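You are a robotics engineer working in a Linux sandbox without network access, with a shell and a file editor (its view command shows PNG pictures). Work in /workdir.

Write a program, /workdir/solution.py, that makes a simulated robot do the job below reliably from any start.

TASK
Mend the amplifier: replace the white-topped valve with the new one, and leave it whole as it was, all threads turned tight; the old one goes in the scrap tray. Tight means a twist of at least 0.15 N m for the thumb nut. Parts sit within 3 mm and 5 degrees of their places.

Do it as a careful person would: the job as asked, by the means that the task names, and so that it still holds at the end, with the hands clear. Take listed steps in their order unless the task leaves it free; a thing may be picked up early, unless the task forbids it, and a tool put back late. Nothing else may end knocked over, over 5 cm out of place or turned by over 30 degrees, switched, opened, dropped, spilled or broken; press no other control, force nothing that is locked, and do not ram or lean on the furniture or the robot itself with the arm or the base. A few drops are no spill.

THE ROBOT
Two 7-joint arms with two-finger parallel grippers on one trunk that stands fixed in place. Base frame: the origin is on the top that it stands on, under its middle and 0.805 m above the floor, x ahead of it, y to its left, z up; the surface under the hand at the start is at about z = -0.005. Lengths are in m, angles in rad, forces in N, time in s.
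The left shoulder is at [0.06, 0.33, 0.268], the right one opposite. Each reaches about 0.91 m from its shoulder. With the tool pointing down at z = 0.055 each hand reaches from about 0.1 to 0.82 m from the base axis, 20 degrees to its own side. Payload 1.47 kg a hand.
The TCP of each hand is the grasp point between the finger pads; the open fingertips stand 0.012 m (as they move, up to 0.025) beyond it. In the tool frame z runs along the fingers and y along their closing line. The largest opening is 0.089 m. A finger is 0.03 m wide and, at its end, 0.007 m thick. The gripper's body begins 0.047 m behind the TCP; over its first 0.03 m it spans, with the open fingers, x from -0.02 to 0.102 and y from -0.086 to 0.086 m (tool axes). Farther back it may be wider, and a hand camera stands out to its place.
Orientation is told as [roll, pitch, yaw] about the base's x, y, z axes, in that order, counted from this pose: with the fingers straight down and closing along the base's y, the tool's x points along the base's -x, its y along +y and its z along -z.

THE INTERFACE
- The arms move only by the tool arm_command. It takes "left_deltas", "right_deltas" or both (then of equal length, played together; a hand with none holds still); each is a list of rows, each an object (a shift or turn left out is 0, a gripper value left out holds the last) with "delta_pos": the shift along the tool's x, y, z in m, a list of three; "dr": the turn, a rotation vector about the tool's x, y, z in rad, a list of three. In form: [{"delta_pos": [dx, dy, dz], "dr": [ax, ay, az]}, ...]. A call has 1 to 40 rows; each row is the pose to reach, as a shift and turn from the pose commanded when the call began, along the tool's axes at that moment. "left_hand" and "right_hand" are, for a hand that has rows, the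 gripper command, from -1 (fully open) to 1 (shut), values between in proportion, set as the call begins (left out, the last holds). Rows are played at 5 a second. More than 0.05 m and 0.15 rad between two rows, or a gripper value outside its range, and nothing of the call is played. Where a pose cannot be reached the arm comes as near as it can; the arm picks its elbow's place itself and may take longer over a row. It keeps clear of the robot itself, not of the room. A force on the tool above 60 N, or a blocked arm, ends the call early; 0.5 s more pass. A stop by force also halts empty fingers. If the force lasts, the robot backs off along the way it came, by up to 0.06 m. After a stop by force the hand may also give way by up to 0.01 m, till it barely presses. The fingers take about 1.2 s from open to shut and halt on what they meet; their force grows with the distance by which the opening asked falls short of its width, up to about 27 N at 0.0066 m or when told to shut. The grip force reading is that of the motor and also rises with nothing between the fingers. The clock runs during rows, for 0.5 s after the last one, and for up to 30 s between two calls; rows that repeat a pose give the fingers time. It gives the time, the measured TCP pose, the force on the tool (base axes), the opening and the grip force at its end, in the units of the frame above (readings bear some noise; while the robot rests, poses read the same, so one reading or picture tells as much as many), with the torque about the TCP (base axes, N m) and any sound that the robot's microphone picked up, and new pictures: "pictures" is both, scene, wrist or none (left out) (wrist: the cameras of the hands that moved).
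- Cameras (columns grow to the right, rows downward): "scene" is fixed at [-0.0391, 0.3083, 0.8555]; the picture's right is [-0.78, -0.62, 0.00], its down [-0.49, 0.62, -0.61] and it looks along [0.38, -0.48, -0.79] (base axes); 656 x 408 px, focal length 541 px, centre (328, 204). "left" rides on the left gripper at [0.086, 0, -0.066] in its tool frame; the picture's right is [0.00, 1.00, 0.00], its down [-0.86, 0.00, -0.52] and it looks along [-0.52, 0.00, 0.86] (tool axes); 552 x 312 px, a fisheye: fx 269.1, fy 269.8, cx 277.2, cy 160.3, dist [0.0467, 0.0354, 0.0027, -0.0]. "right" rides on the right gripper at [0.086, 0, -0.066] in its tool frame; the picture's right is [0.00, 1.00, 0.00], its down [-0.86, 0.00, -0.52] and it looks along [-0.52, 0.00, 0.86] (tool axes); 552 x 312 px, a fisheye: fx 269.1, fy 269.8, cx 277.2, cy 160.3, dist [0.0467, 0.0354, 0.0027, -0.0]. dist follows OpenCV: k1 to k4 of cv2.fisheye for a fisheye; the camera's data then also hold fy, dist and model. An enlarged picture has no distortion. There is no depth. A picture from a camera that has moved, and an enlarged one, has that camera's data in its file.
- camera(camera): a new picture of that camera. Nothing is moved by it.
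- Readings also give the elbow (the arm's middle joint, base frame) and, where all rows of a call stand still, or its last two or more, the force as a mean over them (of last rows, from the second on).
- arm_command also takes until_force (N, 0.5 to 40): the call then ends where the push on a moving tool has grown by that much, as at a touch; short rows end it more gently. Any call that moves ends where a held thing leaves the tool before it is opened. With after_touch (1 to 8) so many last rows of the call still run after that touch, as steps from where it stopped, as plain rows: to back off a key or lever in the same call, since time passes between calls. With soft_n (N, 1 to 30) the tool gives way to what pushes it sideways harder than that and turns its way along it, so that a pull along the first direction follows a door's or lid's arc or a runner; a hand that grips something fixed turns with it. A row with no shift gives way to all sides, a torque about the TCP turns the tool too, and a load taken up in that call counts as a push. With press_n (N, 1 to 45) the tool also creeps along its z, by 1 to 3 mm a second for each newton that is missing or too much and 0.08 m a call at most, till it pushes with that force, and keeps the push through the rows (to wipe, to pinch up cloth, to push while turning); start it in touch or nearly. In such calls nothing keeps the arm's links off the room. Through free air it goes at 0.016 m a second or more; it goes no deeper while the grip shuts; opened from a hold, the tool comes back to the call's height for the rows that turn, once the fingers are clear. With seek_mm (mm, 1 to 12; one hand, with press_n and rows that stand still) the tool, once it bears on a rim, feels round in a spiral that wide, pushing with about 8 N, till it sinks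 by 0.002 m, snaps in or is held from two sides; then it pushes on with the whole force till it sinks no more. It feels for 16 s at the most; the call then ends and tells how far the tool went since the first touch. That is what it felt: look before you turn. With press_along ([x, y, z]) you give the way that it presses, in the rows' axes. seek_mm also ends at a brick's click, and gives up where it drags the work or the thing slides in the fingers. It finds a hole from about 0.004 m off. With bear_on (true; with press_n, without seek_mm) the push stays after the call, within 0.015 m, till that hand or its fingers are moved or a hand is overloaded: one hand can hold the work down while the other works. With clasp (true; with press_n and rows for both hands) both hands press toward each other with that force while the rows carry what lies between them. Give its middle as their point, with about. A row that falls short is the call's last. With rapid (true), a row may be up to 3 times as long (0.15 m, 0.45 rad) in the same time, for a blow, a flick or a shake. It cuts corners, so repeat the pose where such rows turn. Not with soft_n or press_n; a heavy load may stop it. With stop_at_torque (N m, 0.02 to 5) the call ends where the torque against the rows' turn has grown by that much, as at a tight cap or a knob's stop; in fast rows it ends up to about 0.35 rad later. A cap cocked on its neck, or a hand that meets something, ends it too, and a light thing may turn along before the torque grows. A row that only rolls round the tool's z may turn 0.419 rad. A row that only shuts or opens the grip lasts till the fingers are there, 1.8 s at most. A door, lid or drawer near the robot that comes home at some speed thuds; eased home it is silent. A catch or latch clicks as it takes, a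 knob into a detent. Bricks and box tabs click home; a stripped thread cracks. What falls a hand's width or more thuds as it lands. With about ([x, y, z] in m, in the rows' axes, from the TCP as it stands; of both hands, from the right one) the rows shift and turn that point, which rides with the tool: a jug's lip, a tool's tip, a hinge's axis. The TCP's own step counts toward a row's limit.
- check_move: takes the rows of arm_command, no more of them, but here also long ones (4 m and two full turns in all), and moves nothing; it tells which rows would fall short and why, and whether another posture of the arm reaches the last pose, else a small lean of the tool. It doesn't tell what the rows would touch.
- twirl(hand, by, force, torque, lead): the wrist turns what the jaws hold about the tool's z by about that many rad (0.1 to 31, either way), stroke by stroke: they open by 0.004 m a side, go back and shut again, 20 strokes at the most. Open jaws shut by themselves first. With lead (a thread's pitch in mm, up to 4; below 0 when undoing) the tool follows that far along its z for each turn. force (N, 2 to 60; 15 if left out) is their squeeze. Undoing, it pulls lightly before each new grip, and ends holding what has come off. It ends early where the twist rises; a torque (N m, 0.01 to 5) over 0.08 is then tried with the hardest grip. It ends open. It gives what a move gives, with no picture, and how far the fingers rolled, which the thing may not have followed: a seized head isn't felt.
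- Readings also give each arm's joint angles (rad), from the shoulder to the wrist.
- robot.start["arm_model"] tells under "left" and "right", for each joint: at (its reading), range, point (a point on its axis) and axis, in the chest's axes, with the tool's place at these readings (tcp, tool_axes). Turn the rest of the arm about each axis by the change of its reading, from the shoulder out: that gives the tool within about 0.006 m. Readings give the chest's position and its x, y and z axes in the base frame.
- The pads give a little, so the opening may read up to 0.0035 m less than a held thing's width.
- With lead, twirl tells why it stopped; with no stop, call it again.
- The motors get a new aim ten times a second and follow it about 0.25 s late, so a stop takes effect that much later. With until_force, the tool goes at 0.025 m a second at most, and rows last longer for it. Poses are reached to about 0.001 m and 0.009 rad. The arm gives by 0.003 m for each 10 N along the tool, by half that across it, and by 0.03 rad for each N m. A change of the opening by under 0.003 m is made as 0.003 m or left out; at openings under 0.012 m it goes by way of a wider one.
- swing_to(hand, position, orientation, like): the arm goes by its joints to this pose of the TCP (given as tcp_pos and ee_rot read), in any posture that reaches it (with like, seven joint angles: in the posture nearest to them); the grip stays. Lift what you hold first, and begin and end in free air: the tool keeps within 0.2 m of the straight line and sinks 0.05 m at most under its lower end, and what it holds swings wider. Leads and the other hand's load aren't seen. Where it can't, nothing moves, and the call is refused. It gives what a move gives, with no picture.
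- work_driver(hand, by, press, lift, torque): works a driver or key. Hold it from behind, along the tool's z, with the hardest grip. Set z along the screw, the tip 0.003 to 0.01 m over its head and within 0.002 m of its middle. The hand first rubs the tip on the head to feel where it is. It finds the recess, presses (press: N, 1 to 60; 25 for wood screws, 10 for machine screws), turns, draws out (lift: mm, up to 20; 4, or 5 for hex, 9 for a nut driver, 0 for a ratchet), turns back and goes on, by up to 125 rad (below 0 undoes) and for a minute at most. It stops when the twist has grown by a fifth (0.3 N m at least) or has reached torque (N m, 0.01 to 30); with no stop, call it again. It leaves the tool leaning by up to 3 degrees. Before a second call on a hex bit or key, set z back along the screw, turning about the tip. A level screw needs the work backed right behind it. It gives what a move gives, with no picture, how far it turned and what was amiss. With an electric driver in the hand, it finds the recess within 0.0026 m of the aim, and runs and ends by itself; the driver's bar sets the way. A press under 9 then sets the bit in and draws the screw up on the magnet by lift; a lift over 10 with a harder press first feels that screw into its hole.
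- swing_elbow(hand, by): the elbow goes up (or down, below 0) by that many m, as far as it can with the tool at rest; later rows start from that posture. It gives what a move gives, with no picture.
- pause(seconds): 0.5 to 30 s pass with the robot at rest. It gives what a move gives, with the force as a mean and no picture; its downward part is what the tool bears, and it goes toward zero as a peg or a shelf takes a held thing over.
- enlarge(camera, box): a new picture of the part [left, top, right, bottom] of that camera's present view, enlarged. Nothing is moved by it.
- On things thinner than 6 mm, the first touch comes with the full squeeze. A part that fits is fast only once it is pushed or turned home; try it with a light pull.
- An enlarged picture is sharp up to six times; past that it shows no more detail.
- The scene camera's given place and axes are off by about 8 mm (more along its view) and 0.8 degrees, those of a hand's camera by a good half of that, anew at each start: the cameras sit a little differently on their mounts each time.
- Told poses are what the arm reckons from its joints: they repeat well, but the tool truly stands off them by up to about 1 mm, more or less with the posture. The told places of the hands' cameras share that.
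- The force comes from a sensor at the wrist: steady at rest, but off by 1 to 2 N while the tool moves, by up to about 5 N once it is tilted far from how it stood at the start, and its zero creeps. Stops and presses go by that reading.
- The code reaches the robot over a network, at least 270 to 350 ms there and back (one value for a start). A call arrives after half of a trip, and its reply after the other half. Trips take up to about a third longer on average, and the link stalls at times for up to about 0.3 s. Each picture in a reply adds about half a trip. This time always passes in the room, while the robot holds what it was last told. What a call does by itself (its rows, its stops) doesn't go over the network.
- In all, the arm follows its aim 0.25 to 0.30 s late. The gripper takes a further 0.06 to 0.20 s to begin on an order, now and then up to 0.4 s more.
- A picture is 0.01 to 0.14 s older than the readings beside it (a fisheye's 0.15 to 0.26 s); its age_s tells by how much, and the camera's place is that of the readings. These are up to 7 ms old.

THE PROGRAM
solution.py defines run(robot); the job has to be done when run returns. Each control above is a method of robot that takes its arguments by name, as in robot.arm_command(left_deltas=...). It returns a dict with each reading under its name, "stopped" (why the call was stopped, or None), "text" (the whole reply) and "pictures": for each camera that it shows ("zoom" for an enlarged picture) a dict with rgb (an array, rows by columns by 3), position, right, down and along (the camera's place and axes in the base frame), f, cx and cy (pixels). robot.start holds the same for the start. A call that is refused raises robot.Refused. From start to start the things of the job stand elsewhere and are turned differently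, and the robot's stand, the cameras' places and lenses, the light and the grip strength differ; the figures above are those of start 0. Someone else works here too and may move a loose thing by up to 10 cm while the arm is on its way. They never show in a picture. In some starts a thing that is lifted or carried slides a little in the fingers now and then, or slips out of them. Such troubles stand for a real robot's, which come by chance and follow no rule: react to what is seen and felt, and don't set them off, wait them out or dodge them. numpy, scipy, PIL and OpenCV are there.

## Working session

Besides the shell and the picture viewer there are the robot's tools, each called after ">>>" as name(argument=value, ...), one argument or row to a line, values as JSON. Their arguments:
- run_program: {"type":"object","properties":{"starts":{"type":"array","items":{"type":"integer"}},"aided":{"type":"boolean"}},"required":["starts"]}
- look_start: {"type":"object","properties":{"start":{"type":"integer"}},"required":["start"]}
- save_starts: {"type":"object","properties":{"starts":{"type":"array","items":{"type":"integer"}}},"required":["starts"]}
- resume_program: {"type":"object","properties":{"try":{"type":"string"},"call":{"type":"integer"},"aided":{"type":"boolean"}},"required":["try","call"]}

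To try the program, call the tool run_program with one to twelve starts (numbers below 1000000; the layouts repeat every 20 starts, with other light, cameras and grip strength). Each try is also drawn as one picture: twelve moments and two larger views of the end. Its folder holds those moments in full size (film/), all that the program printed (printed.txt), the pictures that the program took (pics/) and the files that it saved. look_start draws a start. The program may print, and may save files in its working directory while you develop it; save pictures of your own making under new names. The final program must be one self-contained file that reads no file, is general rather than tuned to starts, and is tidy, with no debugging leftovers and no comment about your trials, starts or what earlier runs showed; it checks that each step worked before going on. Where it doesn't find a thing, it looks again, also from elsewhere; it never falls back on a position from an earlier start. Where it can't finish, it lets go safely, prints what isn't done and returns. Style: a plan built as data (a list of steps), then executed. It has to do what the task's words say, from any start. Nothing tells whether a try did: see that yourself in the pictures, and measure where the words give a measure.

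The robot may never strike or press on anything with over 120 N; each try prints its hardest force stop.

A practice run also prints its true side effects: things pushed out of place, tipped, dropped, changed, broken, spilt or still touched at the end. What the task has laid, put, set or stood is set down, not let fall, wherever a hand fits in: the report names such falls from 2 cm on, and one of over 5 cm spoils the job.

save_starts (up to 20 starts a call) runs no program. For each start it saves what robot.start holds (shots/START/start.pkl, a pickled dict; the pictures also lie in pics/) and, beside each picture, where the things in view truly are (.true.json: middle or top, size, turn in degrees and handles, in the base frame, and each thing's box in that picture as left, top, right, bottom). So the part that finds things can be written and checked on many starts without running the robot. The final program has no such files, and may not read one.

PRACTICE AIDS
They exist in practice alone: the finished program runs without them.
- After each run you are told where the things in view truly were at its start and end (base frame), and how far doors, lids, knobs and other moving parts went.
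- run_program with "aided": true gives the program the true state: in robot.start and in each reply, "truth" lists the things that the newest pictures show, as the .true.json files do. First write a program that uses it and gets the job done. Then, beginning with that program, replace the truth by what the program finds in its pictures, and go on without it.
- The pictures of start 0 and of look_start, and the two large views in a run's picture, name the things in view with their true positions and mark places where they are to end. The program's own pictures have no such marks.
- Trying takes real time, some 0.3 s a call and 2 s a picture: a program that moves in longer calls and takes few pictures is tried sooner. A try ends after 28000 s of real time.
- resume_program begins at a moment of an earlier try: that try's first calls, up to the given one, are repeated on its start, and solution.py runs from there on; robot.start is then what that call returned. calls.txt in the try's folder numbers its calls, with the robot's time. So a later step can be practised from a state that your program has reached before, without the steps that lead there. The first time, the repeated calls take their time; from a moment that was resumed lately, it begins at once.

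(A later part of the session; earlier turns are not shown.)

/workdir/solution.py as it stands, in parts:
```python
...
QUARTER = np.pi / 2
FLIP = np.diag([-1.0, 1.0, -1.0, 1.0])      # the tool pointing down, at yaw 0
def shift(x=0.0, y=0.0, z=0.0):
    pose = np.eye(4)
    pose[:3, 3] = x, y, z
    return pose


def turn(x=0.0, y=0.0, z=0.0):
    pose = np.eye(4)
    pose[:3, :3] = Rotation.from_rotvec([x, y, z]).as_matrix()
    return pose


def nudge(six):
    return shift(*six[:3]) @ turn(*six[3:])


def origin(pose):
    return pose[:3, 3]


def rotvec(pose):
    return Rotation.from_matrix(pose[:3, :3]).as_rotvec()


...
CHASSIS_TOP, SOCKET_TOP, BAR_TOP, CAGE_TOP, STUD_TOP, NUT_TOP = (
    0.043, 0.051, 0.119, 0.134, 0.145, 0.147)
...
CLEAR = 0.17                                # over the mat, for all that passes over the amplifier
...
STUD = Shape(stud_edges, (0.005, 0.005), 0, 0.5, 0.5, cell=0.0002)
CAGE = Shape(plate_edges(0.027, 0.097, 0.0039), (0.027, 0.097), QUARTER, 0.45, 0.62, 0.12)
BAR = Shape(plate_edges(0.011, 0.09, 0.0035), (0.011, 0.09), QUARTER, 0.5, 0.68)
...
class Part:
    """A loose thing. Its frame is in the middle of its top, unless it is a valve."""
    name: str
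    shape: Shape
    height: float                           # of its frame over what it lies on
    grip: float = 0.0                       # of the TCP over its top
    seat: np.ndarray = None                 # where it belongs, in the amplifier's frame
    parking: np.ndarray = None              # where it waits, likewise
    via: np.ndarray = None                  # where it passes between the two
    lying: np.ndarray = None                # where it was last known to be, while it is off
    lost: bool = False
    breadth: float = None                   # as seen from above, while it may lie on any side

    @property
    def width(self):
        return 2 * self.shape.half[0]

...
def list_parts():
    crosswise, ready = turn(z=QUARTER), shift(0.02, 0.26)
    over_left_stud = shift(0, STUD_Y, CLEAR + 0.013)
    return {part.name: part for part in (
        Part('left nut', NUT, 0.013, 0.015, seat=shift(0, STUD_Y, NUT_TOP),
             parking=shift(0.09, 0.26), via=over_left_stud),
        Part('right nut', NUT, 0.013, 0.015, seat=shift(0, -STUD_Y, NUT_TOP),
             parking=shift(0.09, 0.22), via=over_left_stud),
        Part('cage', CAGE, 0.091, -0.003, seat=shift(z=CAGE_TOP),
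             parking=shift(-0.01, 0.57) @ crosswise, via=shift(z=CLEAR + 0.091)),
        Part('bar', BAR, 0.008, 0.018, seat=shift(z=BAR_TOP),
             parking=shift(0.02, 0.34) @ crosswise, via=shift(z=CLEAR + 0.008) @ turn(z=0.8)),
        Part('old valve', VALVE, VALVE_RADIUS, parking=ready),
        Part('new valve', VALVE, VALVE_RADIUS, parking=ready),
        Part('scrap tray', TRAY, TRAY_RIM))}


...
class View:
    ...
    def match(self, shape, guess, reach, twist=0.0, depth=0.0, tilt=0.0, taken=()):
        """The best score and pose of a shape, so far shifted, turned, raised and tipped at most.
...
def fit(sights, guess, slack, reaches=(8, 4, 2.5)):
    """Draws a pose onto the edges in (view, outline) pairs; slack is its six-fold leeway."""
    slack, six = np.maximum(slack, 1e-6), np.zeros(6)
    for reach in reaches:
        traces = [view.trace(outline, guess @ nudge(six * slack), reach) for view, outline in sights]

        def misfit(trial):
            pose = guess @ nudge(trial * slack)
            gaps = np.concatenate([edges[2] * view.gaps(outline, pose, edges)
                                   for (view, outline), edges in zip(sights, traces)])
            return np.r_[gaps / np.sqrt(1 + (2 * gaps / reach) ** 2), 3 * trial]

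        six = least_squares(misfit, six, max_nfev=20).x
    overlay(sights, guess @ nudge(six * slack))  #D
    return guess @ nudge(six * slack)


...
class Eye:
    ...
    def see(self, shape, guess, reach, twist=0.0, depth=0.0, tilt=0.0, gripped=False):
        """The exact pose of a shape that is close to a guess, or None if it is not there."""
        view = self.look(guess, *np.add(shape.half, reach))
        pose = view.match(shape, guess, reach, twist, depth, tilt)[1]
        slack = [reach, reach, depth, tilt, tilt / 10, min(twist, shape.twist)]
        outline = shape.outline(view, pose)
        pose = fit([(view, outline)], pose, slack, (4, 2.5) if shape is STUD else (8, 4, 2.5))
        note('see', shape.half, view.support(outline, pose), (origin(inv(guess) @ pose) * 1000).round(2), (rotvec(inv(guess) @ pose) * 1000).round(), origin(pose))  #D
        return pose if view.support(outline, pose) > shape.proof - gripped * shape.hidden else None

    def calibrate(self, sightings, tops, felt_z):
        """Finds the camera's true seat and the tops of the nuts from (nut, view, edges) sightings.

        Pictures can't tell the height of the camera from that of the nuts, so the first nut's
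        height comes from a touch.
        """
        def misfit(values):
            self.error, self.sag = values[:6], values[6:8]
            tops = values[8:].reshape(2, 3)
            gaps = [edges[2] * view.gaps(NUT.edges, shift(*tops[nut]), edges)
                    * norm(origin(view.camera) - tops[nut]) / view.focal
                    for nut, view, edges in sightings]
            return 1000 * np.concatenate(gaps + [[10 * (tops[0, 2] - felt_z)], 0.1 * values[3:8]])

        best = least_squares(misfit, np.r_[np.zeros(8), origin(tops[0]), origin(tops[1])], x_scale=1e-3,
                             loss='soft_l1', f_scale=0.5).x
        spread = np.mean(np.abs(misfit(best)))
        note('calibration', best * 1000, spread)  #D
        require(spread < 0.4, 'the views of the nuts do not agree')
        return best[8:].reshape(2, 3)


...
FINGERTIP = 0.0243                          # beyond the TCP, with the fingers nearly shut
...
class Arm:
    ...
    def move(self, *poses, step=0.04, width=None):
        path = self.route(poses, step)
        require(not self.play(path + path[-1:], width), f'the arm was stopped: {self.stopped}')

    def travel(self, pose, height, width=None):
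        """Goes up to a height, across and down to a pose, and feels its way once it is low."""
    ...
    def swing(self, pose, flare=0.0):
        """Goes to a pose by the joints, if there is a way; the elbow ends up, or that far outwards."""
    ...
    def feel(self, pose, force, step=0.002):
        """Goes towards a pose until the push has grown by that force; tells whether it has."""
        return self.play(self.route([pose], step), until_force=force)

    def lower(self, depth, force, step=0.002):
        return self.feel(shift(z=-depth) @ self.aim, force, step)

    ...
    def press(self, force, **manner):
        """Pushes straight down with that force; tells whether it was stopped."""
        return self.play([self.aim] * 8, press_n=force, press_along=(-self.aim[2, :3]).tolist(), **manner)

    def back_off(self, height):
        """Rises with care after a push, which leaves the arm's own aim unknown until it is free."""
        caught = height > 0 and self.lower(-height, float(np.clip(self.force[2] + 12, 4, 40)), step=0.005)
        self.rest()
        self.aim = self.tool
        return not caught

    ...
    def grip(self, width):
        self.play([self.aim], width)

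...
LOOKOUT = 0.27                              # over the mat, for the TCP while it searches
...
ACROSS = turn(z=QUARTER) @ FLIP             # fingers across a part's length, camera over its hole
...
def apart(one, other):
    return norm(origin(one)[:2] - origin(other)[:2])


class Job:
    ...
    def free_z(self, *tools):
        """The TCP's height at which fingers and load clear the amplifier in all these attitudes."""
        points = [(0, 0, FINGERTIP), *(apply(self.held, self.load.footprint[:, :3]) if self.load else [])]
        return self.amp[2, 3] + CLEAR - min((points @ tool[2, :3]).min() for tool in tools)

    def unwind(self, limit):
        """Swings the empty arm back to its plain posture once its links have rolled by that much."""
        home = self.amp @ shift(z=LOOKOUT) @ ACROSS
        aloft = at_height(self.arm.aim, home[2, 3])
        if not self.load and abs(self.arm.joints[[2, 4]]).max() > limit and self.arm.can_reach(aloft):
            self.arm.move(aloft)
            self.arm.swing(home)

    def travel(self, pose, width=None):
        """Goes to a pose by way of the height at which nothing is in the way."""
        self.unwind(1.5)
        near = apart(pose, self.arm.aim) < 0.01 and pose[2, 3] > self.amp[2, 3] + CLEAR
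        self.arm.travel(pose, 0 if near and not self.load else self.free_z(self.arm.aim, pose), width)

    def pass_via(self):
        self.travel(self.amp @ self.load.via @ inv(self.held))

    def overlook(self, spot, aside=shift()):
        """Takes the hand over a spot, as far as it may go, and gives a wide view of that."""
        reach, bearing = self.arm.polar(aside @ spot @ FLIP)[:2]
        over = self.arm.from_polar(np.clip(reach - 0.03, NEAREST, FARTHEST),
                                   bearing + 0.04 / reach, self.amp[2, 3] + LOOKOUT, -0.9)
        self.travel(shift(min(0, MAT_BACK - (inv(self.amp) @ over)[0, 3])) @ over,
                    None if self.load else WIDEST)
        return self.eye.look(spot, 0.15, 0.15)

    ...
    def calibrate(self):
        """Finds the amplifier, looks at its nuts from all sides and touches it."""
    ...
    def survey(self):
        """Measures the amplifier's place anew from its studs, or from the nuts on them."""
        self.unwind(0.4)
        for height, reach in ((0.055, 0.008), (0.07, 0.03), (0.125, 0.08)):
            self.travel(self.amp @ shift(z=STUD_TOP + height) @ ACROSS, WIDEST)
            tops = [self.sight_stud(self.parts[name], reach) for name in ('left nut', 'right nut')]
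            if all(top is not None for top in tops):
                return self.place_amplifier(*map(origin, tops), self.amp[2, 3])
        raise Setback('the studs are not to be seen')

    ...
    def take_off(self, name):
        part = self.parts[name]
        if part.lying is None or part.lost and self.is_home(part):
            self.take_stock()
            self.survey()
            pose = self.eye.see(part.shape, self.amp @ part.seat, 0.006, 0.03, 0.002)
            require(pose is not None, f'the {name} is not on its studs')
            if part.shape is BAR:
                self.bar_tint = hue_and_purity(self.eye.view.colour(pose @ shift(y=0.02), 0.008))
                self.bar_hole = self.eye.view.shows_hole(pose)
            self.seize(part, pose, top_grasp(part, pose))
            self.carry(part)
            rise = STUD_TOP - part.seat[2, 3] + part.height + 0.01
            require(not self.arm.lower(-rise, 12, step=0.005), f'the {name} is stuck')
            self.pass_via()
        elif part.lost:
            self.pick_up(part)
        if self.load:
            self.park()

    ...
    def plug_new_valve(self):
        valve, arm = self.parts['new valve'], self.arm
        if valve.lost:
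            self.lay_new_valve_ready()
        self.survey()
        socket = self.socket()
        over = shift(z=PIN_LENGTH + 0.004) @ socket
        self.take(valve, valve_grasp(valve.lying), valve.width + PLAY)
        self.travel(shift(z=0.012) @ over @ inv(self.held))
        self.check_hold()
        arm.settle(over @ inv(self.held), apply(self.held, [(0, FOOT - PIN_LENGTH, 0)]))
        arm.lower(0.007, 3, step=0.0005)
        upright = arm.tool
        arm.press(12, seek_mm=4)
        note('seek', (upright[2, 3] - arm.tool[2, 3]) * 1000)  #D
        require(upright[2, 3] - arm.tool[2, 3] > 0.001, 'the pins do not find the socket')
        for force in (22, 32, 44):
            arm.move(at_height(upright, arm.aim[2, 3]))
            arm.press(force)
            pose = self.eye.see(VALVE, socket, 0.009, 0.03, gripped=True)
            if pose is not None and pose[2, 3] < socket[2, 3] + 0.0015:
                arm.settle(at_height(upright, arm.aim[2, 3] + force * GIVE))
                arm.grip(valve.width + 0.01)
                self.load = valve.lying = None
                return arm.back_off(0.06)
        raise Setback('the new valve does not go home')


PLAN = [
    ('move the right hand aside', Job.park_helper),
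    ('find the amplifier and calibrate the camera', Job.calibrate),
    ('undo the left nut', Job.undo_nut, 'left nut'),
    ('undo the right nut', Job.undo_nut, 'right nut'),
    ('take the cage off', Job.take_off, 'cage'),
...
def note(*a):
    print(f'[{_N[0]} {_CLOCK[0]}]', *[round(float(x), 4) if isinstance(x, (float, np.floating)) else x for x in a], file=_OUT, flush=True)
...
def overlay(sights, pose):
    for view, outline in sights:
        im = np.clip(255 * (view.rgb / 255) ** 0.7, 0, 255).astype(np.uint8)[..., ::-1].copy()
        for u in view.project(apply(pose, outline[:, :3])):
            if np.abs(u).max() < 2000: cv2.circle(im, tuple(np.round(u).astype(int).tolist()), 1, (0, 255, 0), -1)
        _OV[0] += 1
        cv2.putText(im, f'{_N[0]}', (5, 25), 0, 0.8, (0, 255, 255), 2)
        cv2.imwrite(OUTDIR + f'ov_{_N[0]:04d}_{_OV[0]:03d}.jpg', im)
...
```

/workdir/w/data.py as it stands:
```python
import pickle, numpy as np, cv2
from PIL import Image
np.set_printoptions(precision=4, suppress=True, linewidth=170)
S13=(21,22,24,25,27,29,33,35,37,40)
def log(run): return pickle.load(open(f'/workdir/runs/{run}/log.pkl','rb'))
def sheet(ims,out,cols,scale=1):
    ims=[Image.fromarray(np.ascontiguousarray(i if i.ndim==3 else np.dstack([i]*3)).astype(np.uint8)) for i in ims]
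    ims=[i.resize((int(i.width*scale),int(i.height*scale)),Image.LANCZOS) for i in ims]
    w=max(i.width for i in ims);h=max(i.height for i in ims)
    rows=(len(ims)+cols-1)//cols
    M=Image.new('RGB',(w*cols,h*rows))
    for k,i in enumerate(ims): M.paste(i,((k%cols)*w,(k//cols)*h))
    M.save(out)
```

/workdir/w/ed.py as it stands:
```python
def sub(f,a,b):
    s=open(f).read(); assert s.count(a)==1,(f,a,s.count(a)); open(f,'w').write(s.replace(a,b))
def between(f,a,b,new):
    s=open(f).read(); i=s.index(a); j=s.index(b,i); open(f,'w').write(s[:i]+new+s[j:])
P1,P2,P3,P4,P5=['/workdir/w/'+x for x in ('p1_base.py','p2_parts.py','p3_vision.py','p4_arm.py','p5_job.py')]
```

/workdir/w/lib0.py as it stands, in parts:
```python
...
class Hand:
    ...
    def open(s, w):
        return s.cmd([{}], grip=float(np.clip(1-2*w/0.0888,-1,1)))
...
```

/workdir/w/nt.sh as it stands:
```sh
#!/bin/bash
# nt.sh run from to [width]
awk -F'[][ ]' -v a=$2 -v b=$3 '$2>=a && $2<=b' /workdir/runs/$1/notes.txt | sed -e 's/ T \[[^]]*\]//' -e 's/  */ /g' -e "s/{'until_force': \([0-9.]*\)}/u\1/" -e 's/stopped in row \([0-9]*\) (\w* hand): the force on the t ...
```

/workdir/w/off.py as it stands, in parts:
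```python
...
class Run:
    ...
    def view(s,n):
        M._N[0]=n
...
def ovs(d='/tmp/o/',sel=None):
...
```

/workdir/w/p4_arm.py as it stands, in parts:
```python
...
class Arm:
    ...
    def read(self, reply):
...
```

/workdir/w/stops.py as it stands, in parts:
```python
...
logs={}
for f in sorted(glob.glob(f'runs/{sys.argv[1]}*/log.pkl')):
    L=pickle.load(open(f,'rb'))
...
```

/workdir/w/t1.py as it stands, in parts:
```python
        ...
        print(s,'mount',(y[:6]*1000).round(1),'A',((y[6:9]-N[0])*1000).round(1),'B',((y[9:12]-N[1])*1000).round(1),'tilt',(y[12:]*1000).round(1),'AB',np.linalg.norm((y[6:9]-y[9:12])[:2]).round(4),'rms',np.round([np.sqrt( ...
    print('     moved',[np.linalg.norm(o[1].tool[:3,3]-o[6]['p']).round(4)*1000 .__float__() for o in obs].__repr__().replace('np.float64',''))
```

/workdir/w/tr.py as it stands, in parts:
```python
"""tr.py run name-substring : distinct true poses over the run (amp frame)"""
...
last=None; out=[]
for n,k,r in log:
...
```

```bash
cd /workdir && cat > /workdir/w/end.py <<'E'
"""end.py prefix: true end offsets against the amplifier (aided runs)"""
import sys,pickle,glob,re,numpy as np
np.set_printoptions(precision=1,suppress=True)
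for d in sorted(sum([glob.glob(f'/workdir/runs/{p}*') for p in sys.argv[1:]],[])):
    log=pickle.load(open(d+'/log.pkl','rb')); first={};last={}
    for n,k,r in log:
        for t in r.get('truth') or []:
            if t.get('centre'): first.setdefault(t['name'],t); last[t['name']]=t
    try:
        da=np.subtract(last['preamp valve']['centre'],first['preamp valve']['centre'])/2+np.subtract(last['mains valve']['centre'],first['mains valve']['centre'])/2
        f=lambda a,b: f"{(np.subtract(last[a]['centre'],first[b]['centre'])-da)*1000} t{last[a].get('tilt')}"
        s=f"amp {da*1000} valve {f('new valve','white-topped valve')} bar {f('keeper bar','keeper bar')} cage {f('valve cage','valve cage')}"
    except KeyError as e: s=f'no truth {e}'
    tw=[max(map(float,x.split())) for x in re.findall(r'twists \[([^\]]*)\]',open(d+'/notes.txt').read())]
    print(d[-3:],re.sub(r'\[ +','[',re.sub(' +',' ',s)),tw)
E
python3 w/end.py 032 033; python3 w/tr.py 033_start238 'new valve' | tail -c 400;  bash w/nt.sh 033_start238 355 372 200 | tail -16
```

```text
187 amp [0.5 0. 0. ] valve [0.5 0. 0. ] t0 bar [-0.5 0. 0. ] t0 cage [0.5 0. 0. ] t0 [0.31, 0.29]
190 amp [0. 0. 0.] valve [-1. 0. 0.] t0 bar [0. 0. 0.] t0 cage [-1. 0. 0.] t0 [0.26, 0.25]
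200 amp [0.5 0. 0. ] valve [-0.5 0. 0. ] t0 bar [-0.5 0. 0. ] t0 cage [0.5 0. 0. ] t0 [0.24, 0.48]
201 amp [0. 0. 0.] valve [0. 0. -1.] t0 bar [0. 0. 0.] t0 cage [1. -1. 0.] t0 [0.32, 0.31]
202 amp [0. 0.5 0. ] valve [1. 0.5 0. ] t0 bar [1. 0.5 0. ] t0 cage [1. 0.5 0. ] t0 [0.31, 0.32]
203 amp [0.5 0. 0. ] valve [0.5 0. 0. ] t1 bar [-0.5 0. 0. ] t0 cage [-0.5 -1. 0. ] t0 [0.33, 0.32]
204 amp [0. 1. 0.] valve [-117. -140. -69.] t90 bar [57. 337. -111.] t0 cage [53. 568. -52.] t0 []
205 amp [-0.5 0.5 0. ] valve [0.5 0.5 0. ] t1 bar [0.5 -0.5 0. ] t0 cage [0.5 -0.5 0. ] t0 [0.42, 0.37]
206 amp [0. 0. 0.] valve [0. 0. 0.] t0 bar [0. 0. 0.] t0 cage [-1. 0. 0.] t0 [0.27, 0.27]
217 amp [0. 0. 0.] valve [0. 0. 0.] t1 bar [0. 1. 0.] t0 cage [0. 0. 0.] t0 [0.27, 0.29]
221 amp [0. 0. 0.] valve [0. 0. 0.] t1 bar [1. 0. 0.] t0 cage [0. -1. 0.] t0 [0.33, 0.3]
224 amp [1. 0.5 0. ] valve [0. 0.5 0. ] t1 bar [-1. 0.5 0. ] t0 cage [0. -0.5 0. ] t0 [0.4, 0.31]
227 amp [0. 0. 0.] valve [57. -184. -69.] t90 bar [0. 0. 0.] t0 cage [-36. 668. -60.] t90 []
228 amp [0.5 0. 0. ] valve [-0.5 0. 0. ] t1 bar [0.5 1. 0. ] t0 cage [0.5 0. 0. ] t0 [0.3, 0.41]
229 amp [0. 1. 0.] valve [0. 0. 0.] t0 bar [0. 0. 0.] t0 cage [1. 0. 0.] t0 [0.39, 0.33]
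231 amp [0.5 0.5 0. ] valve [0.5 -0.5 0. ] t1 bar [0.5 0.5 0. ] t0 cage [0.5 -0.5 0. ] t0 [0.41, 0.28]
232 amp [1. -0.5 0. ] valve [0. -0.5 0. ] t1 bar [0. -0.5 0. ] t0 cage [0. -1.5 0. ] t0 [0.28, 0.32]
233 amp [0.5 -0.5 0. ] valve [-0.5 0.5 0. ] t1 bar [0.5 0.5 0. ] t0 cage [0.5 0.5 0. ] t0 [0.28, 0.42]
234 amp [-1.5 -3. 0. ] valve [0.5 0. 0. ] t0 bar [-0.5 0. 0. ] t0 cage [-0.5 -1. 0. ] t0 [0.33, 0.3]
235 amp [1. 0. 0.] valve [0. 0. 0.] t0 bar [0. 0. 0.] t0 cage [0. 0. 0.] t0 [0.37, 0.36]
236 amp [0.5 0.5 0. ] valve [-0.5 0.5 0. ] t0 bar [-0.5 -0.5 0. ] t0 cage [-0.5 0.5 0. ] t0 [0.34, 0.39]
238 amp [1. 1. 0.] valve [-1. 2. 0.] t2 bar [0. 1. 0.] t0 cage [0. -1. 0.] t0 [0.24, 0.32]
 | 332:[0.02 0.227 0.034] y177.0 t91 | 333:[0.021 0.226 0.01 ] y177.0 t91 | 349:[0.02 0.226 0.035] y180.0 t90 | 350:[0.  0.001 0.143] y179.0 t1 | 351:[0.  0.001 0.101] y179.0 t1 | 354:[-0.001 -0.   0.09 ] y179.0 t2 | 355:[-0.002 -0.   0.086] y179.0 t2 | 356:[-0.004 0.002 0.082] y179.0 t7 | 357:[-0.002 -0.   0.082] y179.0 t3 | 358:[-0.002 -0.   0.08 ] y179.0 t3 | 365:[-0.001 0.003 0.08 ] y179.0 t5
[359 765.2] see (0.0105, 0.036) 0.684 [ 0.2 -0.61 0. ] [ 0. -0. -10.] [0.305 0.0932 0.0849]
[360 766.9] . l [0.2869 0.0901 0.1018] e [-0.2 0.7 -5.4] [-5. 6. -7.] w 0.0203 F [-2.8 -9.4 9.8] q [ 0.6 -0.3 0.4 2.8 -0.7 0.6 -1.3] 
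[361 768.1] . l [0.2868 0.0901 0.1017] e [-0.4 1.1 -5.5] [ -6. 6. -10.] w 0.0203 F [-1.4 -9.1 7.7] q [ 0.6 -0.3 0.4 2.8 -0.7 0.6 -1.3] 
[362 769.3] . l [0.2867 0.0901 0.1017] e [-0.7 1.5 -5.5] [ -7. 5. -12.] w 0.0203 F [-1.4 -9.1 7.6] q [ 0.6 -0.3 0.4 2.8 -0.7 0.6 -1.3] 
[363 770.5] . l [0.287 0.0896 0.1017] e [-0.7 1.5 -5.5] [ 2. 10. -10.] w 0.0203 F [-4.2 -9. 8.7] q [ 0.6 -0.3 0.4 2.8 -0.7 0.6 -1.3] 
[364 772.4] . l [0.2869 0.0896 0.1016] e [-0.8 1.5 -5.6] [ 2. 8. -10.] w 0.0312 F [0. 0. 0.2] q [ 0.6 -0.3 0.4 2.8 -0.7 0.6 -1.3] 
[365 775.6] . l [0.2876 0.096 0.1552] e [ -0.1 7.9 -12. ] [18. 17. 6.] w 0.0312 F [-0.2 0. 0.2] q [ 0.7 -0.5 0.3 2.8 -0.5 0.8 -1.5] u12.2 
[366 776.9] ===== put the bar on
[367 776.9] check every row is in reach
[368 778.8] . l [0.2885 0.0959 0.2742] e [ 0.8 0.1 -0.3] [2. 2. 2.] w 0.0312 F [-0.1 0. -0.1] q [ 0.8 -0.7 0.3 2.6 -0.4 1.1 -1.7] 
[368 778.8] swing from [ 0.805 -0.661 0.262 2.569 -0.38 1.114 -1.71 ]
[369 780.8] . l [0.3054 0.0934 0.2743] e [ 0.4 -0. -0.2] [ 2. -0. 0.] w 0.0312 F [0.1 0.3 0.1] q [ 0.7 -0.5 0. 2.3 0. 1.3 -0.8] {'swing': 0.0} 
[370 783.6] . l [0.305 0.0935 0.2046] e [-0. 0.1 0.1] [ 4. -0. 1.] w 0.0889 F [0. 0.1 0.3] q [ 0.7 -0.4 0. 2.5 0. 1. -0.8] 
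[371 783.6] see (0.005, 0.005) 0.8426 [-0.29 0.58 -0. ] [0. 0. 0.] [0.3051 0.176 0.1495]
[372 783.6] see (0.005, 0.005) 0.7284 [-0.26 0.34 -0. ] [0. 0. 0.] [0.3043 0.0118 0.1495]
[372 783.6] amp [0.3047 0.0939 0.1495] -0.0046 0.0045 span 0.1642
```

```bash
cd /workdir && for r in runs/032_* runs/033_*; do grep -B4 '===== put the bar on' $r/notes.txt | grep '\. l' | tail -3 | sed -e 's/ T \[[^]]*\]//' -e 's/  */ /g' -e 's/^.*\. l \[[^]]*\]//' -e 's/ q .*//' -e 's/ w [0-9.]*//' | sed -n '1p;3p' | tr '\n' '|' | sed "s/^/${r:14}/"; echo; done | cut -c1-150;  bash w/nt.sh 033_start238 352 359 260
```

```text
187 e [ 0.2 0. -5.2] [-2. 1. -2.] F [-1.2 2.8 8.6]| e [ 0.6 1.1 -8.1] [-6. 9. -2.] F [0. 0.1 0.3]|
190 e [ 2. -0.2 -5.2] [-6. -1. -7.] F [6.8 3.2 4. ]| e [-0.1 0.1 -7.6] [-6. 10. -6.] F [ 0.1 -0.1 -0.2]|
200 e [ 0.2 0.1 -5.5] [-3. -3. -1.] F [2.1 2.5 8.6]| e [-0.3 0.4 -8.2] [-3. 6. -8.] F [0.7 0.1 1.1]|
201 e [ 1.2 -0.4 -5.4] [ -8. 2. -14.] F [ 1.3 -1.6 4.6]| e [ 0.9 1. -8.4] [ -2. 6. -12.] F [ 0.6 -0.3 0.2]|
202 e [ 1.3 0.2 -5.4] [-7. 4. -5.] F [0.1 2. 5.9]| e [ 0.4 0.9 -7.8] [-4. 10. -5.] F [-1.3 0.8 1.5]|
203 e [ 1.7 0.8 -5.3] [-4. 2. -3.] F [7.8 3.4 3.2]| e [-0.5 1.6 -8.3] [-10. 10. -3.] F [0.4 0.5 0.1]|

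205 e [-2.4 -0.2 -5.6] [-9. 10. -3.] F [-9.2 -2.3 9.2]| e [-0.3 3.7 -9.5] [ 2. 11. 5.] F [-0.8 0.4 -1.2]|
206 e [ 0.8 0.2 -5.2] [-3. 5. -3.] F [-2. 2.5 8. ]| e [ 0.1 0.9 -7.7] [-10. 8. -5.] F [ 0.3 -0.6 0. ]|
217 e [ 0.2 0.2 -5.5] [-3. -1. -3.] F [2.1 2.3 4.8]| e [-0.5 0.9 -7.5] [-3. -1. -3.] F [-0.1 -1. -0.1]|
221 e [ 0.3 0.7 -5.5] [1. 3. 0.] F [1.7 2.3 7.7]| e [-0.1 1.7 -9.7] [-4. 11. -1.] F [ 0.3 -0.1 -0.8]|
224 e [ 0.7 -0.5 -5. ] [-9. 3. -8.] F [-0.1 -0.3 5.2]| e [ 0.5 1.1 -6.6] [-3. 6. -6.] F [0.4 0.6 0.8]|

228 e [-1.4 -2. -5.5] [-10. 14. -6.] F [-6.9 -5.4 5.4]| e [ 0.7 1.7 -8.1] [-3. 9. 3.] F [-0.9 -0.3 -0.7]|
229 e [ 0.2 0.2 -5.4] [-10. 1. -1.] F [-1.7 1.5 6.2]| e [ 0.3 0.7 -7.2] [-10. 1. -1.] F [-0.1 0. 0.9]|
231 e [ 0.8 0.6 -5.4] [-10. 2. -11.] F [ 2.7 -1.1 2.1]| e [ 0.3 1.4 -7.1] [-12. 2. -3.] F [ 0.1 -0.5 -0.7]|
232 e [ 2.4 0.6 -5.2] [-13. 2. -6.] F [9.7 1.6 2.9]| e [-0.8 2. -8.2] [-11. 13. -5.] F [0.1 0.3 0.7]|
233 e [ 1.1 0.7 -5.2] [-9. -3. -4.] F [6.2 2.2 4.4]| e [-0.1 1.6 -7.6] [-14. 5. -5.] F [ 0.2 -0.1 0.4]|
234 e [ 2. -4.9 -5.3] [-20. -0. -15.] F [ 0.3 -5. 0.8]| e [ 2.1 0.2 -6.9] [-12. 5. -8.] F [-1. 1. -0.2]|
235 e [ 4.6 4.8 -4.9] [11. -5. 10.] F [ 1.9 -0.2 11.1]| e [ 4.2 6.5 -11. ] [15. 12. 9.] F [1.1 0.4 0.5]|
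236 e [ 2.3 1.4 -5.6] [-3. 1. -1.] F [8.8 1.1 7.8]| e [-0.7 2.5 -9.9] [-1. 20. -9.] F [ 0.5 -0.1 -0.2]|
238 e [-0.7 1.5 -5.5] [ 2. 10. -10.] F [-4.2 -9. 8.7]| e [ -0.1 7.9 -12. ] [18. 17. 6.] F [-0.2 0. 0.2]|
[353 739.6] see (0.0105, 0.036) 0.6792 [ 0.41 -1.02 -2.14] [-38. -0. -4.] [0.3072 0.0939 0.1078]
[353 739.6] held new valve [ 0.28 -0.94 -2.15] [-37. 0. -3.]
[354 741.5] . l [0.2872 0.0894 0.1129] e [0.1 0.1 0.1] [-3. 2. -0.] w 0.0203 F [-0.3 0.1 0.2] q [ 0.6 -0.4 0.4 2.8 -0.7 0.6 -1.3] 
[355 744.2] . l [0.2871 0.0894 0.1089] e [0. 0.1 3.1] [-3. 2. -0.] w 0.0203 F [-0.6 0.1 0.3] q [ 0.6 -0.4 0.4 2.8 -0.7 0.6 -1.3] u3 ["STOP 10"]
[356 761.6] . l [0.284 0.092 0.1041] e [-3.1 2.6 -4.8] [-50. -44. 1.] w 0.0203 F [ 0.7 -11.1 5.6] q [ 0.6 -0.4 0.5 2.9 -0.8 0.5 -1.2] {'press_n': 12, 'press_along': [0.49948135551864187, 0.006064222929446521, 0.8663034114497773], 'seek_mm': 4} ['the left tool 
[356 761.6] seek 4.8
[357 762.8] . l [0.2864 0.0894 0.1047] e [-0.7 0. 0.6] [3. 4. 2.] w 0.0203 F [ -1.5 -10.5 7.3] q [ 0.6 -0.3 0.4 2.8 -0.7 0.6 -1.3] 
[358 765.2] . l [0.2865 0.0889 0.1017] e [-0.6 -0.5 -2.4] [ 9. -2. 5.] w 0.0203 F [-3.7 -4.8 23.3] q [ 0.6 -0.3 0.4 2.8 -0.7 0.6 -1.3] {'press_n': 22, 'press_along': [0.49948135551864187, 0.006064222929446428, 0.8663034114497772]} ['heard: snap']
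[359 765.2] see (0.0105, 0.036) 0.684 [ 0.2 -0.61 0. ] [ 0. -0. -10.] [0.305 0.0932 0.0849]
```

```bash
cd /workdir && cat > /tmp/a.py <<'E'
import sys,pickle,glob,re,numpy as np
np.set_printoptions(precision=1,suppress=True)
seen=set()
for d in sorted(glob.glob('/workdir/runs/03[23]*')+glob.glob('/workdir/runs/025*')):
    log=pickle.load(open(d+'/log.pkl','rb')); amp=list(pickle.load(open(d+'/states.pkl','rb')).values())[-1]['job']['amp']
    for i,(n,k,r) in enumerate(log):
        if 'seek_mm' in k:
            t=[l for l in r['text'].split('\n') if l.startswith('the left tool')]; t=t[0] if t else ''
            key=re.sub(r'-?[\d.]+','#',t)
            if key not in seen: seen.add(key); print('   TEXT',len(seen),t[:330])
            z=lambda j:(log[j][2]['left_tcp_pos'][2]-amp[2,3])*1000
            end=[j for j in range(i,i+12) if 'press_n' in log[j][1]]
            print(d[-3:],'dur',round(r['clock']-log[i-1][2]['clock'],1),'touch',round(z(i-1)-z(end[-1]),1),'after',[round(z(j)-z(end[-1]),1) for j in end],['snap' in log[j][2]['text'] for j in end],'side',(np.subtract(r['left_tcp_pos'],log[i-1][2]['left_tcp_pos'])[:2]*1000),re.findall(r'\d[\d.]+',t))
E
python3 /tmp/a.py | sed 's/np.float64//g' | cut -c1-360 | head -50
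```

```text
   TEXT 1 the left tool went since the first touch: [-0.002, 0.0017, -0.0024]
169 dur 17.4 touch 6.6 after [(3.3), (0.0)] [False, True] side [-2.3  1.8] ['0.002', '0.0017', '0.0024']
172 dur 17.5 touch 8.1 after [(5.5), (0.0)] [False, True] side [0.2 2.2] ['0.0003', '0.0025', '0.0009']
187 dur 3.6 touch 7.8 after [(-0.1), (0.0)] [True, False] side [-0.7 -0.6] ['0.0008', '0.0005', '0.0054']
190 dur 10.8 touch 8.2 after [(0.6), (0.0)] [True, False] side [-1.5  2.8] ['0.0013', '0.0028', '0.0056']
200 dur 9.2 touch 6.9 after [(3.7), (0.0)] [False, True] side [-1.6  1.5] ['0.0014', '0.0017', '0.002']
201 dur 3.3 touch 6.0 after [(-0.1), (0.0)] [True, False] side [-0.9 -0.5] ['0.0006', '0.0002', '0.0043']
202 dur 2.7 touch 7.6 after [(0.2), (0.0)] [True, False] side [-0.1 -0.4] ['0.0003', '0.0003', '0.0013']
203 dur 9.4 touch 7.3 after [(3.5), (0.0)] [False, True] side [0.8 2.8] ['0.0009', '0.0032', '0.0019']
205 dur 17.6 touch 7.5 after [(3.4), (0.0)] [False, True] side [-3.2 -0.1] ['0.003', '0.0001', '0.0018']
206 dur 3.2 touch 6.1 after [(0.1), (0.0)] [True, False] side [-0.9 -0.7] ['0.0006', '0.0005', '0.0053']
217 dur 3.0 touch 5.9 after [(0.0), (0.0)] [True, False] side [-0.5  0. ] ['0.0006', '0.0001', '0.0055']
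221 dur 17.5 touch 7.7 after [(3.3), (0.0)] [False, True] side [-0.7  1. ] ['0.0004', '0.0007', '0.002']
224 dur 2.7 touch 7.6 after [(-0.2), (0.0)] [True, False] side [-0.9 -0.3] ['0.0006', '0.0004', '0.0015']
228 dur 17.4 touch 7.9 after [(2.0), (0.0)] [False, True] side [-5.2 -0.5] ['0.0055', '0.0001', '0.0037']
229 dur 7.8 touch 7.7 after [(2.2), (0.0)] [False, True] side [-3.8 -0.9] ['0.0038', '0.0006', '0.0033']
231 dur 11.2 touch 7.9 after [(-1.0), (0.0)] [True, False] side [-4.2 -2.4] ['0.0043', '0.0023', '0.0067']
232 dur 6.9 touch 7.0 after [(5.1), (0.0)] [False, True] side [3.3 1.6] ['0.0031', '0.0018', '0.001']
233 dur 3.4 touch 8.1 after [(0.2), (0.0)] [True, False] side [-0.9 -0.3] ['0.0008', '0.0002', '0.0051']
234 dur 17.4 touch 8.3 after [(3.6), (0.0)] [False, True] side [0.9 2.1] ['0.001', '0.0025', '0.0025']
235 dur 17.7 touch 8.8 after [(3.3), (0.0)] [False, False] side [-2.4  3.1] ['0.0021', '0.003', '0.0028']
236 dur 17.5 touch 8.4 after [(4.4), (0.0)] [False, True] side [0.9 1.8] ['0.0013', '0.0021', '0.0023']
238 dur 17.4 touch 7.2 after [(2.4), (0.0)] [False, True] side [-3.1  2.6] ['0.003', '0.0025', '0.0025']
```

```bash
cd /workdir && bash w/nt.sh 033_start233 340 422 150 | grep -E 'see \(0.0105|chose|SETBACK|STOP|search new' | head -30; cat > /tmp/a.py <<'E'
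import sys; sys.path.insert(0,'/workdir/w')
from off import *
r=Run('033_start233'); print([n for n in r.zooms if 345<n<422])
ims=ovs(r.dir,lambda n:n in (353,354,358,385,386,416,415))
sheet(ims[:4],'/tmp/s.png',4,0.65)
E
python3 /tmp/a.py | head
```

```text
[351 741.0] search new valve 0 0.7805 [ 0.3248 -0.0427 0.0147]
[353 741.0] see (0.0105, 0.036) 0.6996 [-0.22 1.69 -9.95] [ 0. -0. -68.] [ 0.3258 -0.0427 0.0048]
[354 741.0] chose 0.0021 [ 0.4653 -0.9366 0.023 0.7159 0.0547 0.2439]
[358 756.0] see (0.0105, 0.036) 0.3647 [1.11 5.4 4.56] [ 0. 0. 62.] [ 0.3308 -0.0449 0.0093]
[358 756.0] SETBACK lay the new valve ready the new valve is not where it was
[374 785.2] search new valve 0 0.7447 [ 0.3242 -0.0423 0.0147]
[376 785.2] see (0.0105, 0.036) 0.5904 [-0.09 -0.12 -2.61] [ 0. -0. 5.] [ 0.3246 -0.0431 0.0121]
[376 785.2] search new valve 0 0.5708 [ 0.2524 -0.0966 0.0147]
[378 785.2] see (0.0105, 0.036) 0.4025 [-1.58 0.77 3.02] [-0. -0. 87.] [ 0.2532 -0.0978 0.0177]
[378 785.2] search new valve 0.043 0.6533 [ 0.3271 -0.0513 0.0577]
[380 785.2] see (0.0105, 0.036) 0.7102 [ -6.35 -3.08 -42.13] [ 0. -0. -35.] [ 0.3246 -0.0436 0.0156]
[381 785.2] chose 0.0109 [ 0.458 -0.9542 0.0338 0.7408 -0.0529 -0.2443]
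[385 804.8] see (0.0105, 0.036) 0.8887 [ 0.03 -0.43 -0. ] [0. 0. 2.] [ 0.3242 -0.0436 0.0156]
[388 810.6] . l [ 0.3237 -0.0447 0.0469] e [-0.5 -1.1 9.1] [0. 1. 0.] w 0.0353 F [-0.2 -1.6 2. ] q [ 0.6 0.2 0.4 2.4 -0.7 0.4 1.3] u5 ["STOP 8"]
[388 810.6] SETBACK lay the new valve ready the fingers met something
[404 840.4] search new valve 0 0.784 [ 0.3242 -0.0436 0.0147]
[406 840.4] see (0.0105, 0.036) 0.6436 [-1.13 -0.61 -6.57] [-0. 0. -1.] [ 0.3244 -0.0432 0.0081]
[406 840.4] search new valve 0 0.5723 [ 0.2532 -0.0963 0.0147]
[408 840.4] see (0.0105, 0.036) 0.4487 [-2.36 1.33 4.27] [-0. -0. 54.] [ 0.2534 -0.0978 0.019 ]
[408 840.4] search new valve 0.043 0.6555 [ 0.3276 -0.0509 0.0577]
[410 840.4] see (0.0105, 0.036) 0.7118 [ -5.59 -2.8 -42.11] [ 0. 0. -3.] [ 0.3247 -0.0438 0.0156]
[411 840.4] chose 0.0094 [ 0.4807 -0.9122 0.0338 0.6985 -0.053 -0.2443]
[415 859.9] see (0.0105, 0.036) 0.832 [ 0.04 -0.48 -0.36] [0. 0. 3.] [ 0.3242 -0.0438 0.0152]
[419 868.2] . l [ 0.3539 -0.0499 0.0318] e [0.3 0.1 6.3] [-0. -2. 5.] w 0.0355 F [ 0.1 -0.2 0.3] q [ 0.9 0.3 0. 2.3 -0.5 0.3 1.2] u3 ["STOP 8"]
[346, 348, 349, 351, 352, 353, 358, 364, 365, 366, 368, 369, 371, 372, 374, 375, 376, 377, 378, 379, 380, 385, 394, 395, 396, 398, 399, 401, 402, 404, 405, 406, 407, 408, 409, 410, 415]
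```

View /tmp/s.png

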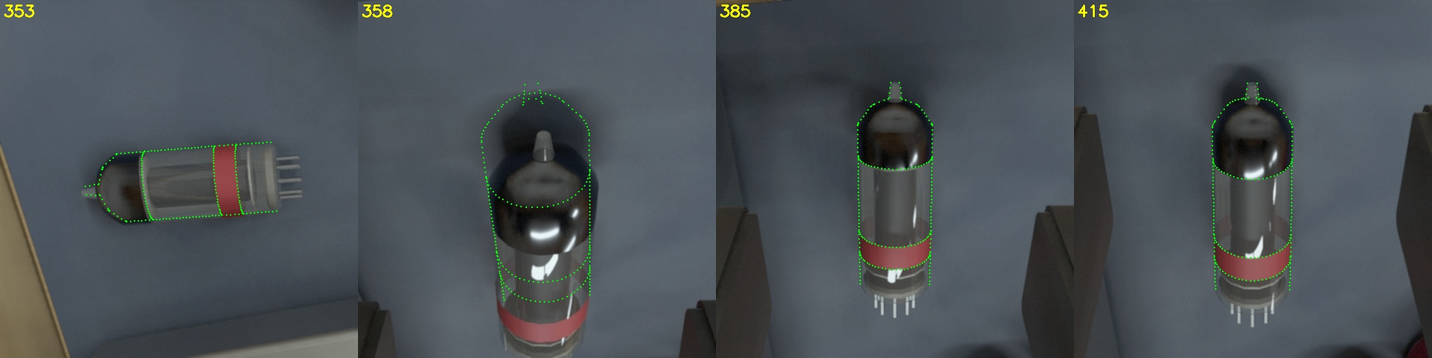

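```bash
cd /workdir && python3 - <<'E'
import sys; sys.path.insert(0,'/workdir/w')
from ed import *
between(P5,"    def unwind(self, limit):","    def overlook(self",'''    def travel(self, pose, width=None):
        """Goes to a pose by way of the height at which nothing is in the way."""
        near = apart(pose, self.arm.aim) < 0.01 and pose[2, 3] > self.amp[2, 3] + CLEAR
        self.arm.travel(pose, 0 if near and not self.load else self.free_z(self.arm.aim, pose), width)

    def pass_via(self, places):
        for place in places:
            self.travel(self.amp @ place @ inv(self.held))

    def unwind(self):
        """Brings the arm back to its plain posture, over the amplifier, if its links have rolled."""
        if abs(self.arm.joints[[2, 4]]).max() > 0.4:
            self.travel(self.amp @ shift(z=LOOKOUT) @ ACROSS)
            self.arm.swing(self.arm.aim)

''')
sub(P5,"self.unwind(0.4)","self.unwind()")
sub(P5,"""is stuck')
            self.pass_via()""","""is stuck')
            self.pass_via(part.way)""")
sub(P5,"""0.027)
        self.pass_via()""","""0.027)
        self.pass_via(part.way[::-1])""")
sub(P5,"""                    self.pass_via()""","""                    self.pass_via(nut.way)""")
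sub(P5,"""        self.pass_via()
        entry""","""        self.pass_via(nut.way)
        entry""")
sub(P2,"    via: np.ndarray = None                  # where it passes between the two","    way: tuple = ()                         # where it passes from the one to the other")
sub(P2,"parking=shift(0.09, 0.26), via=over_left_stud","parking=shift(0.09, 0.26), way=(over_left_stud,)")
sub(P2,"parking=shift(0.09, 0.22), via=over_left_stud","parking=shift(0.09, 0.22), way=(over_left_stud,)")
sub(P2,"crosswise, via=shift(z=CLEAR + 0.091)),","crosswise, way=end_first),")
sub(P2,"via=shift(z=CLEAR + 0.008) @ turn(z=0.8)),","way=(shift(z=CLEAR + 0.008) @ turn(z=0.8),)),")
sub(P2,"""    return {part.name""","""    end_first = (shift(z=CLEAR + 0.091), shift(0, 0.48, CLEAR + 0.091) @ turn(z=0.3))
    return {part.name""")
sub(P2,"QUARTER, 0.45, 0.62, 0.12)","QUARTER, 0.45, 0.68, 0.18)")
sub(P5,"""        arm.press(12, seek_mm=4)
        note('seek', (upright[2, 3] - arm.tool[2, 3]) * 1000)  #D
""","""        arm.press(13)
        note('seek', (upright[2, 3] - arm.tool[2, 3]) * 1000)  #D
        if upright[2, 3] - arm.tool[2, 3] < 0.001:
            arm.press(13, seek_mm=3)
""")
between(P3,"        pose = view.match(shape, guess, reach, twist, depth, tilt)[1]\n","    def calibrate(self, sightings",'''        slack = [reach, reach, depth, tilt, tilt / 10, min(twist, shape.twist)]
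        hits = []
        for leeway in {(0, 0), (depth, tilt)}:
            pose = view.match(shape, guess, reach, twist, *leeway)[1]
            outline = shape.outline(view, pose)
            pose = fit([(view, outline)], pose, slack, (4, 2.5) if shape is STUD else (8, 4, 2.5))
            hits.append((view.support(outline, pose), pose))
        support, pose = max(hits, key=lambda hit: hit[0])
        overlay([(view, shape.outline(view, pose))], pose)  #D
        note('see', shape.half, support, (origin(inv(guess) @ pose) * 1000).round(2), (rotvec(inv(guess) @ pose) * 1000).round(), origin(pose))  #D
        return pose if support > shape.proof - gripped * shape.hidden else None

''')
sub(P3,"""    overlay(sights, guess @ nudge(six * slack))  #D
""","")
E
python3 w/build.py && cat >> solution.py <<'E'

def _experiment(self):
    rng = np.random.default_rng(1); h = self.helper
    self.travel(self.amp @ shift(0, 0.2, LOOKOUT) @ ACROSS)
    first = True
    for rounds in range(2):
      for name, extra, width, side in (('V0', shift(), 0, 0), ('V1', turn(z=0.15) @ turn(y=0.12), 0, 0), ('V2', shift(), 0.006, 0)):
        tip = self.amp @ shift(-0.026, -0.108, CHASSIS_TOP)
        touch = tip @ extra @ turn(x=0.35) @ turn(z=QUARTER) @ FLIP @ shift(-0.013, 0, -FINGERTIP)
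        near = touch @ shift(z=-0.12)
        if first:
            h.travel(shift(z=0.12) @ near, 0, width=0); h.swing(h.aim, flare=1.5); h.travel(near, self.amp[2, 3] + LOOKOUT); h.aim = h.tool; first = False
        h.feel(shift(z=0.01) @ touch, 6, 0.005); h.grip(width)
        for i in range(17):
            h.move(shift(*rng.uniform(-0.001, 0.001, 2), 0.004) @ touch @ turn(*rng.uniform(-0.005, 0.005, 3)))
            h.lower(0.012, 3, step=0.0005); a = h.stopped or ''
            h.press(18, bear_on=True); b = h.stopped or ''
            note('EXP', name, 'limit' in a and a[-150:-90], 'limit' in b and b[-150:-90], h.force)
            h.back_off(0.012)
    raise SystemExit
PLAN[5] = ('experiment', _experiment)
E
```

```text
1604 lines
```

>>> run_program(
  starts=[234,187,236],
  aided=true,
)

```text
start 234: the simulator could not run this start; take another

start 187: the simulator could not run this start; take another

start 236: the simulator could not run this start; take another
```

```bash
cd /workdir; ls -d runs/034* 2>&1; for d in runs/034*; do ls $d | head -5; tail -3 $d/notes.txt | cut -c1-200; done; df -h /workdir /tmp | head; du -sh runs
```

```text
runs/034_start187
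runs/034_start234
runs/034_start236
notes.txt
ov_0007_001.jpg
ov_0008_002.jpg
ov_0010_003.jpg
ov_0012_004.jpg
[146 337.4]    . l [0.2794 0.5788 0.2622] e [-0.4  0.2 -0.2] [ 0.  4. -1.] w 0.0541 F [ 0.5  0.3 -2.3] T [-0.05  0.08  0.01] q [ 0.2 -0.8 -0.8  2.4 -0.6  1.4 -1.5]  
[147 337.4] check every row is in reach
[147 337.4] chose 0.006 [ 0.3929  1.0316  0.0834 -0.9414 -0.      0.    ]
notes.txt
ov_0007_001.jpg
ov_0008_002.jpg
ov_0010_003.jpg
ov_0012_004.jpg
[129 309.8]    . l [ 0.3267 -0.0285  0.1697] e [-0.1 -0.   0. ] [-2.  3.  0.] w 0.0227 F [-0.4  0.8 -0.2] T [-0.03  0.03  0.02] q [ 0.5 -0.   0.5  2.2  0.   0.9  2.2]  
[130 314.1]    . l [ 0.3269 -0.0287  0.17  ] e [ 0.1 -0.2  0.3] [ 2. -2. -3.] w 0.034 F [ 0.1  0.1 -0.1] T [-0.01  0.01  0.  ] q [ 0.5 -0.   0.4  2.2  0.   0.9 -2.3]  
[131 318.6]    . l [ 0.3268 -0.0284  0.17  ] e [ 0.   0.1 -0.4] [-3.  5.  0.] w 0.0232 F [ 0.   0.2 -0.1] T [-0.05  0.02  0.01] q [ 0.5 -0.   0.5  2.2  0.   0.9  2.2]  
notes.txt
ov_0007_001.jpg
ov_0008_002.jpg
ov_0010_003.jpg
ov_0012_004.jpg
[131 313.6] SETBACK undo the right nut what was held slipped out
[133 316.4]    . l [0.321  0.0179 0.2011] e [0. 0. 0.] [-0. -0.  0.] w 0.0101 F [ 0.2  0.2 -0.5] T [-0.04  0.03 -0.01] q [ 0.5 -0.2  0.4  2.3  0.1  1.   1.7]  
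[134 317.5]    . l [0.321  0.0179 0.2011] e [ 0.   0.  -0.4] [0. 0. 0.] w 0.0101 F [ 0.2  0.3 -0.5] T [-0.04  0.04 -0.01] q [ 0.5 -0.2  0.4  2.3  0.1  1.   1.7] {'until_force': 11.5} 
Filesystem      Size  Used Avail Use% Mounted on
/dev/vda        252G  5.4G   76G   7% /
/dev/vda        252G  5.4G   76G   7% /
3.9G	runs
```

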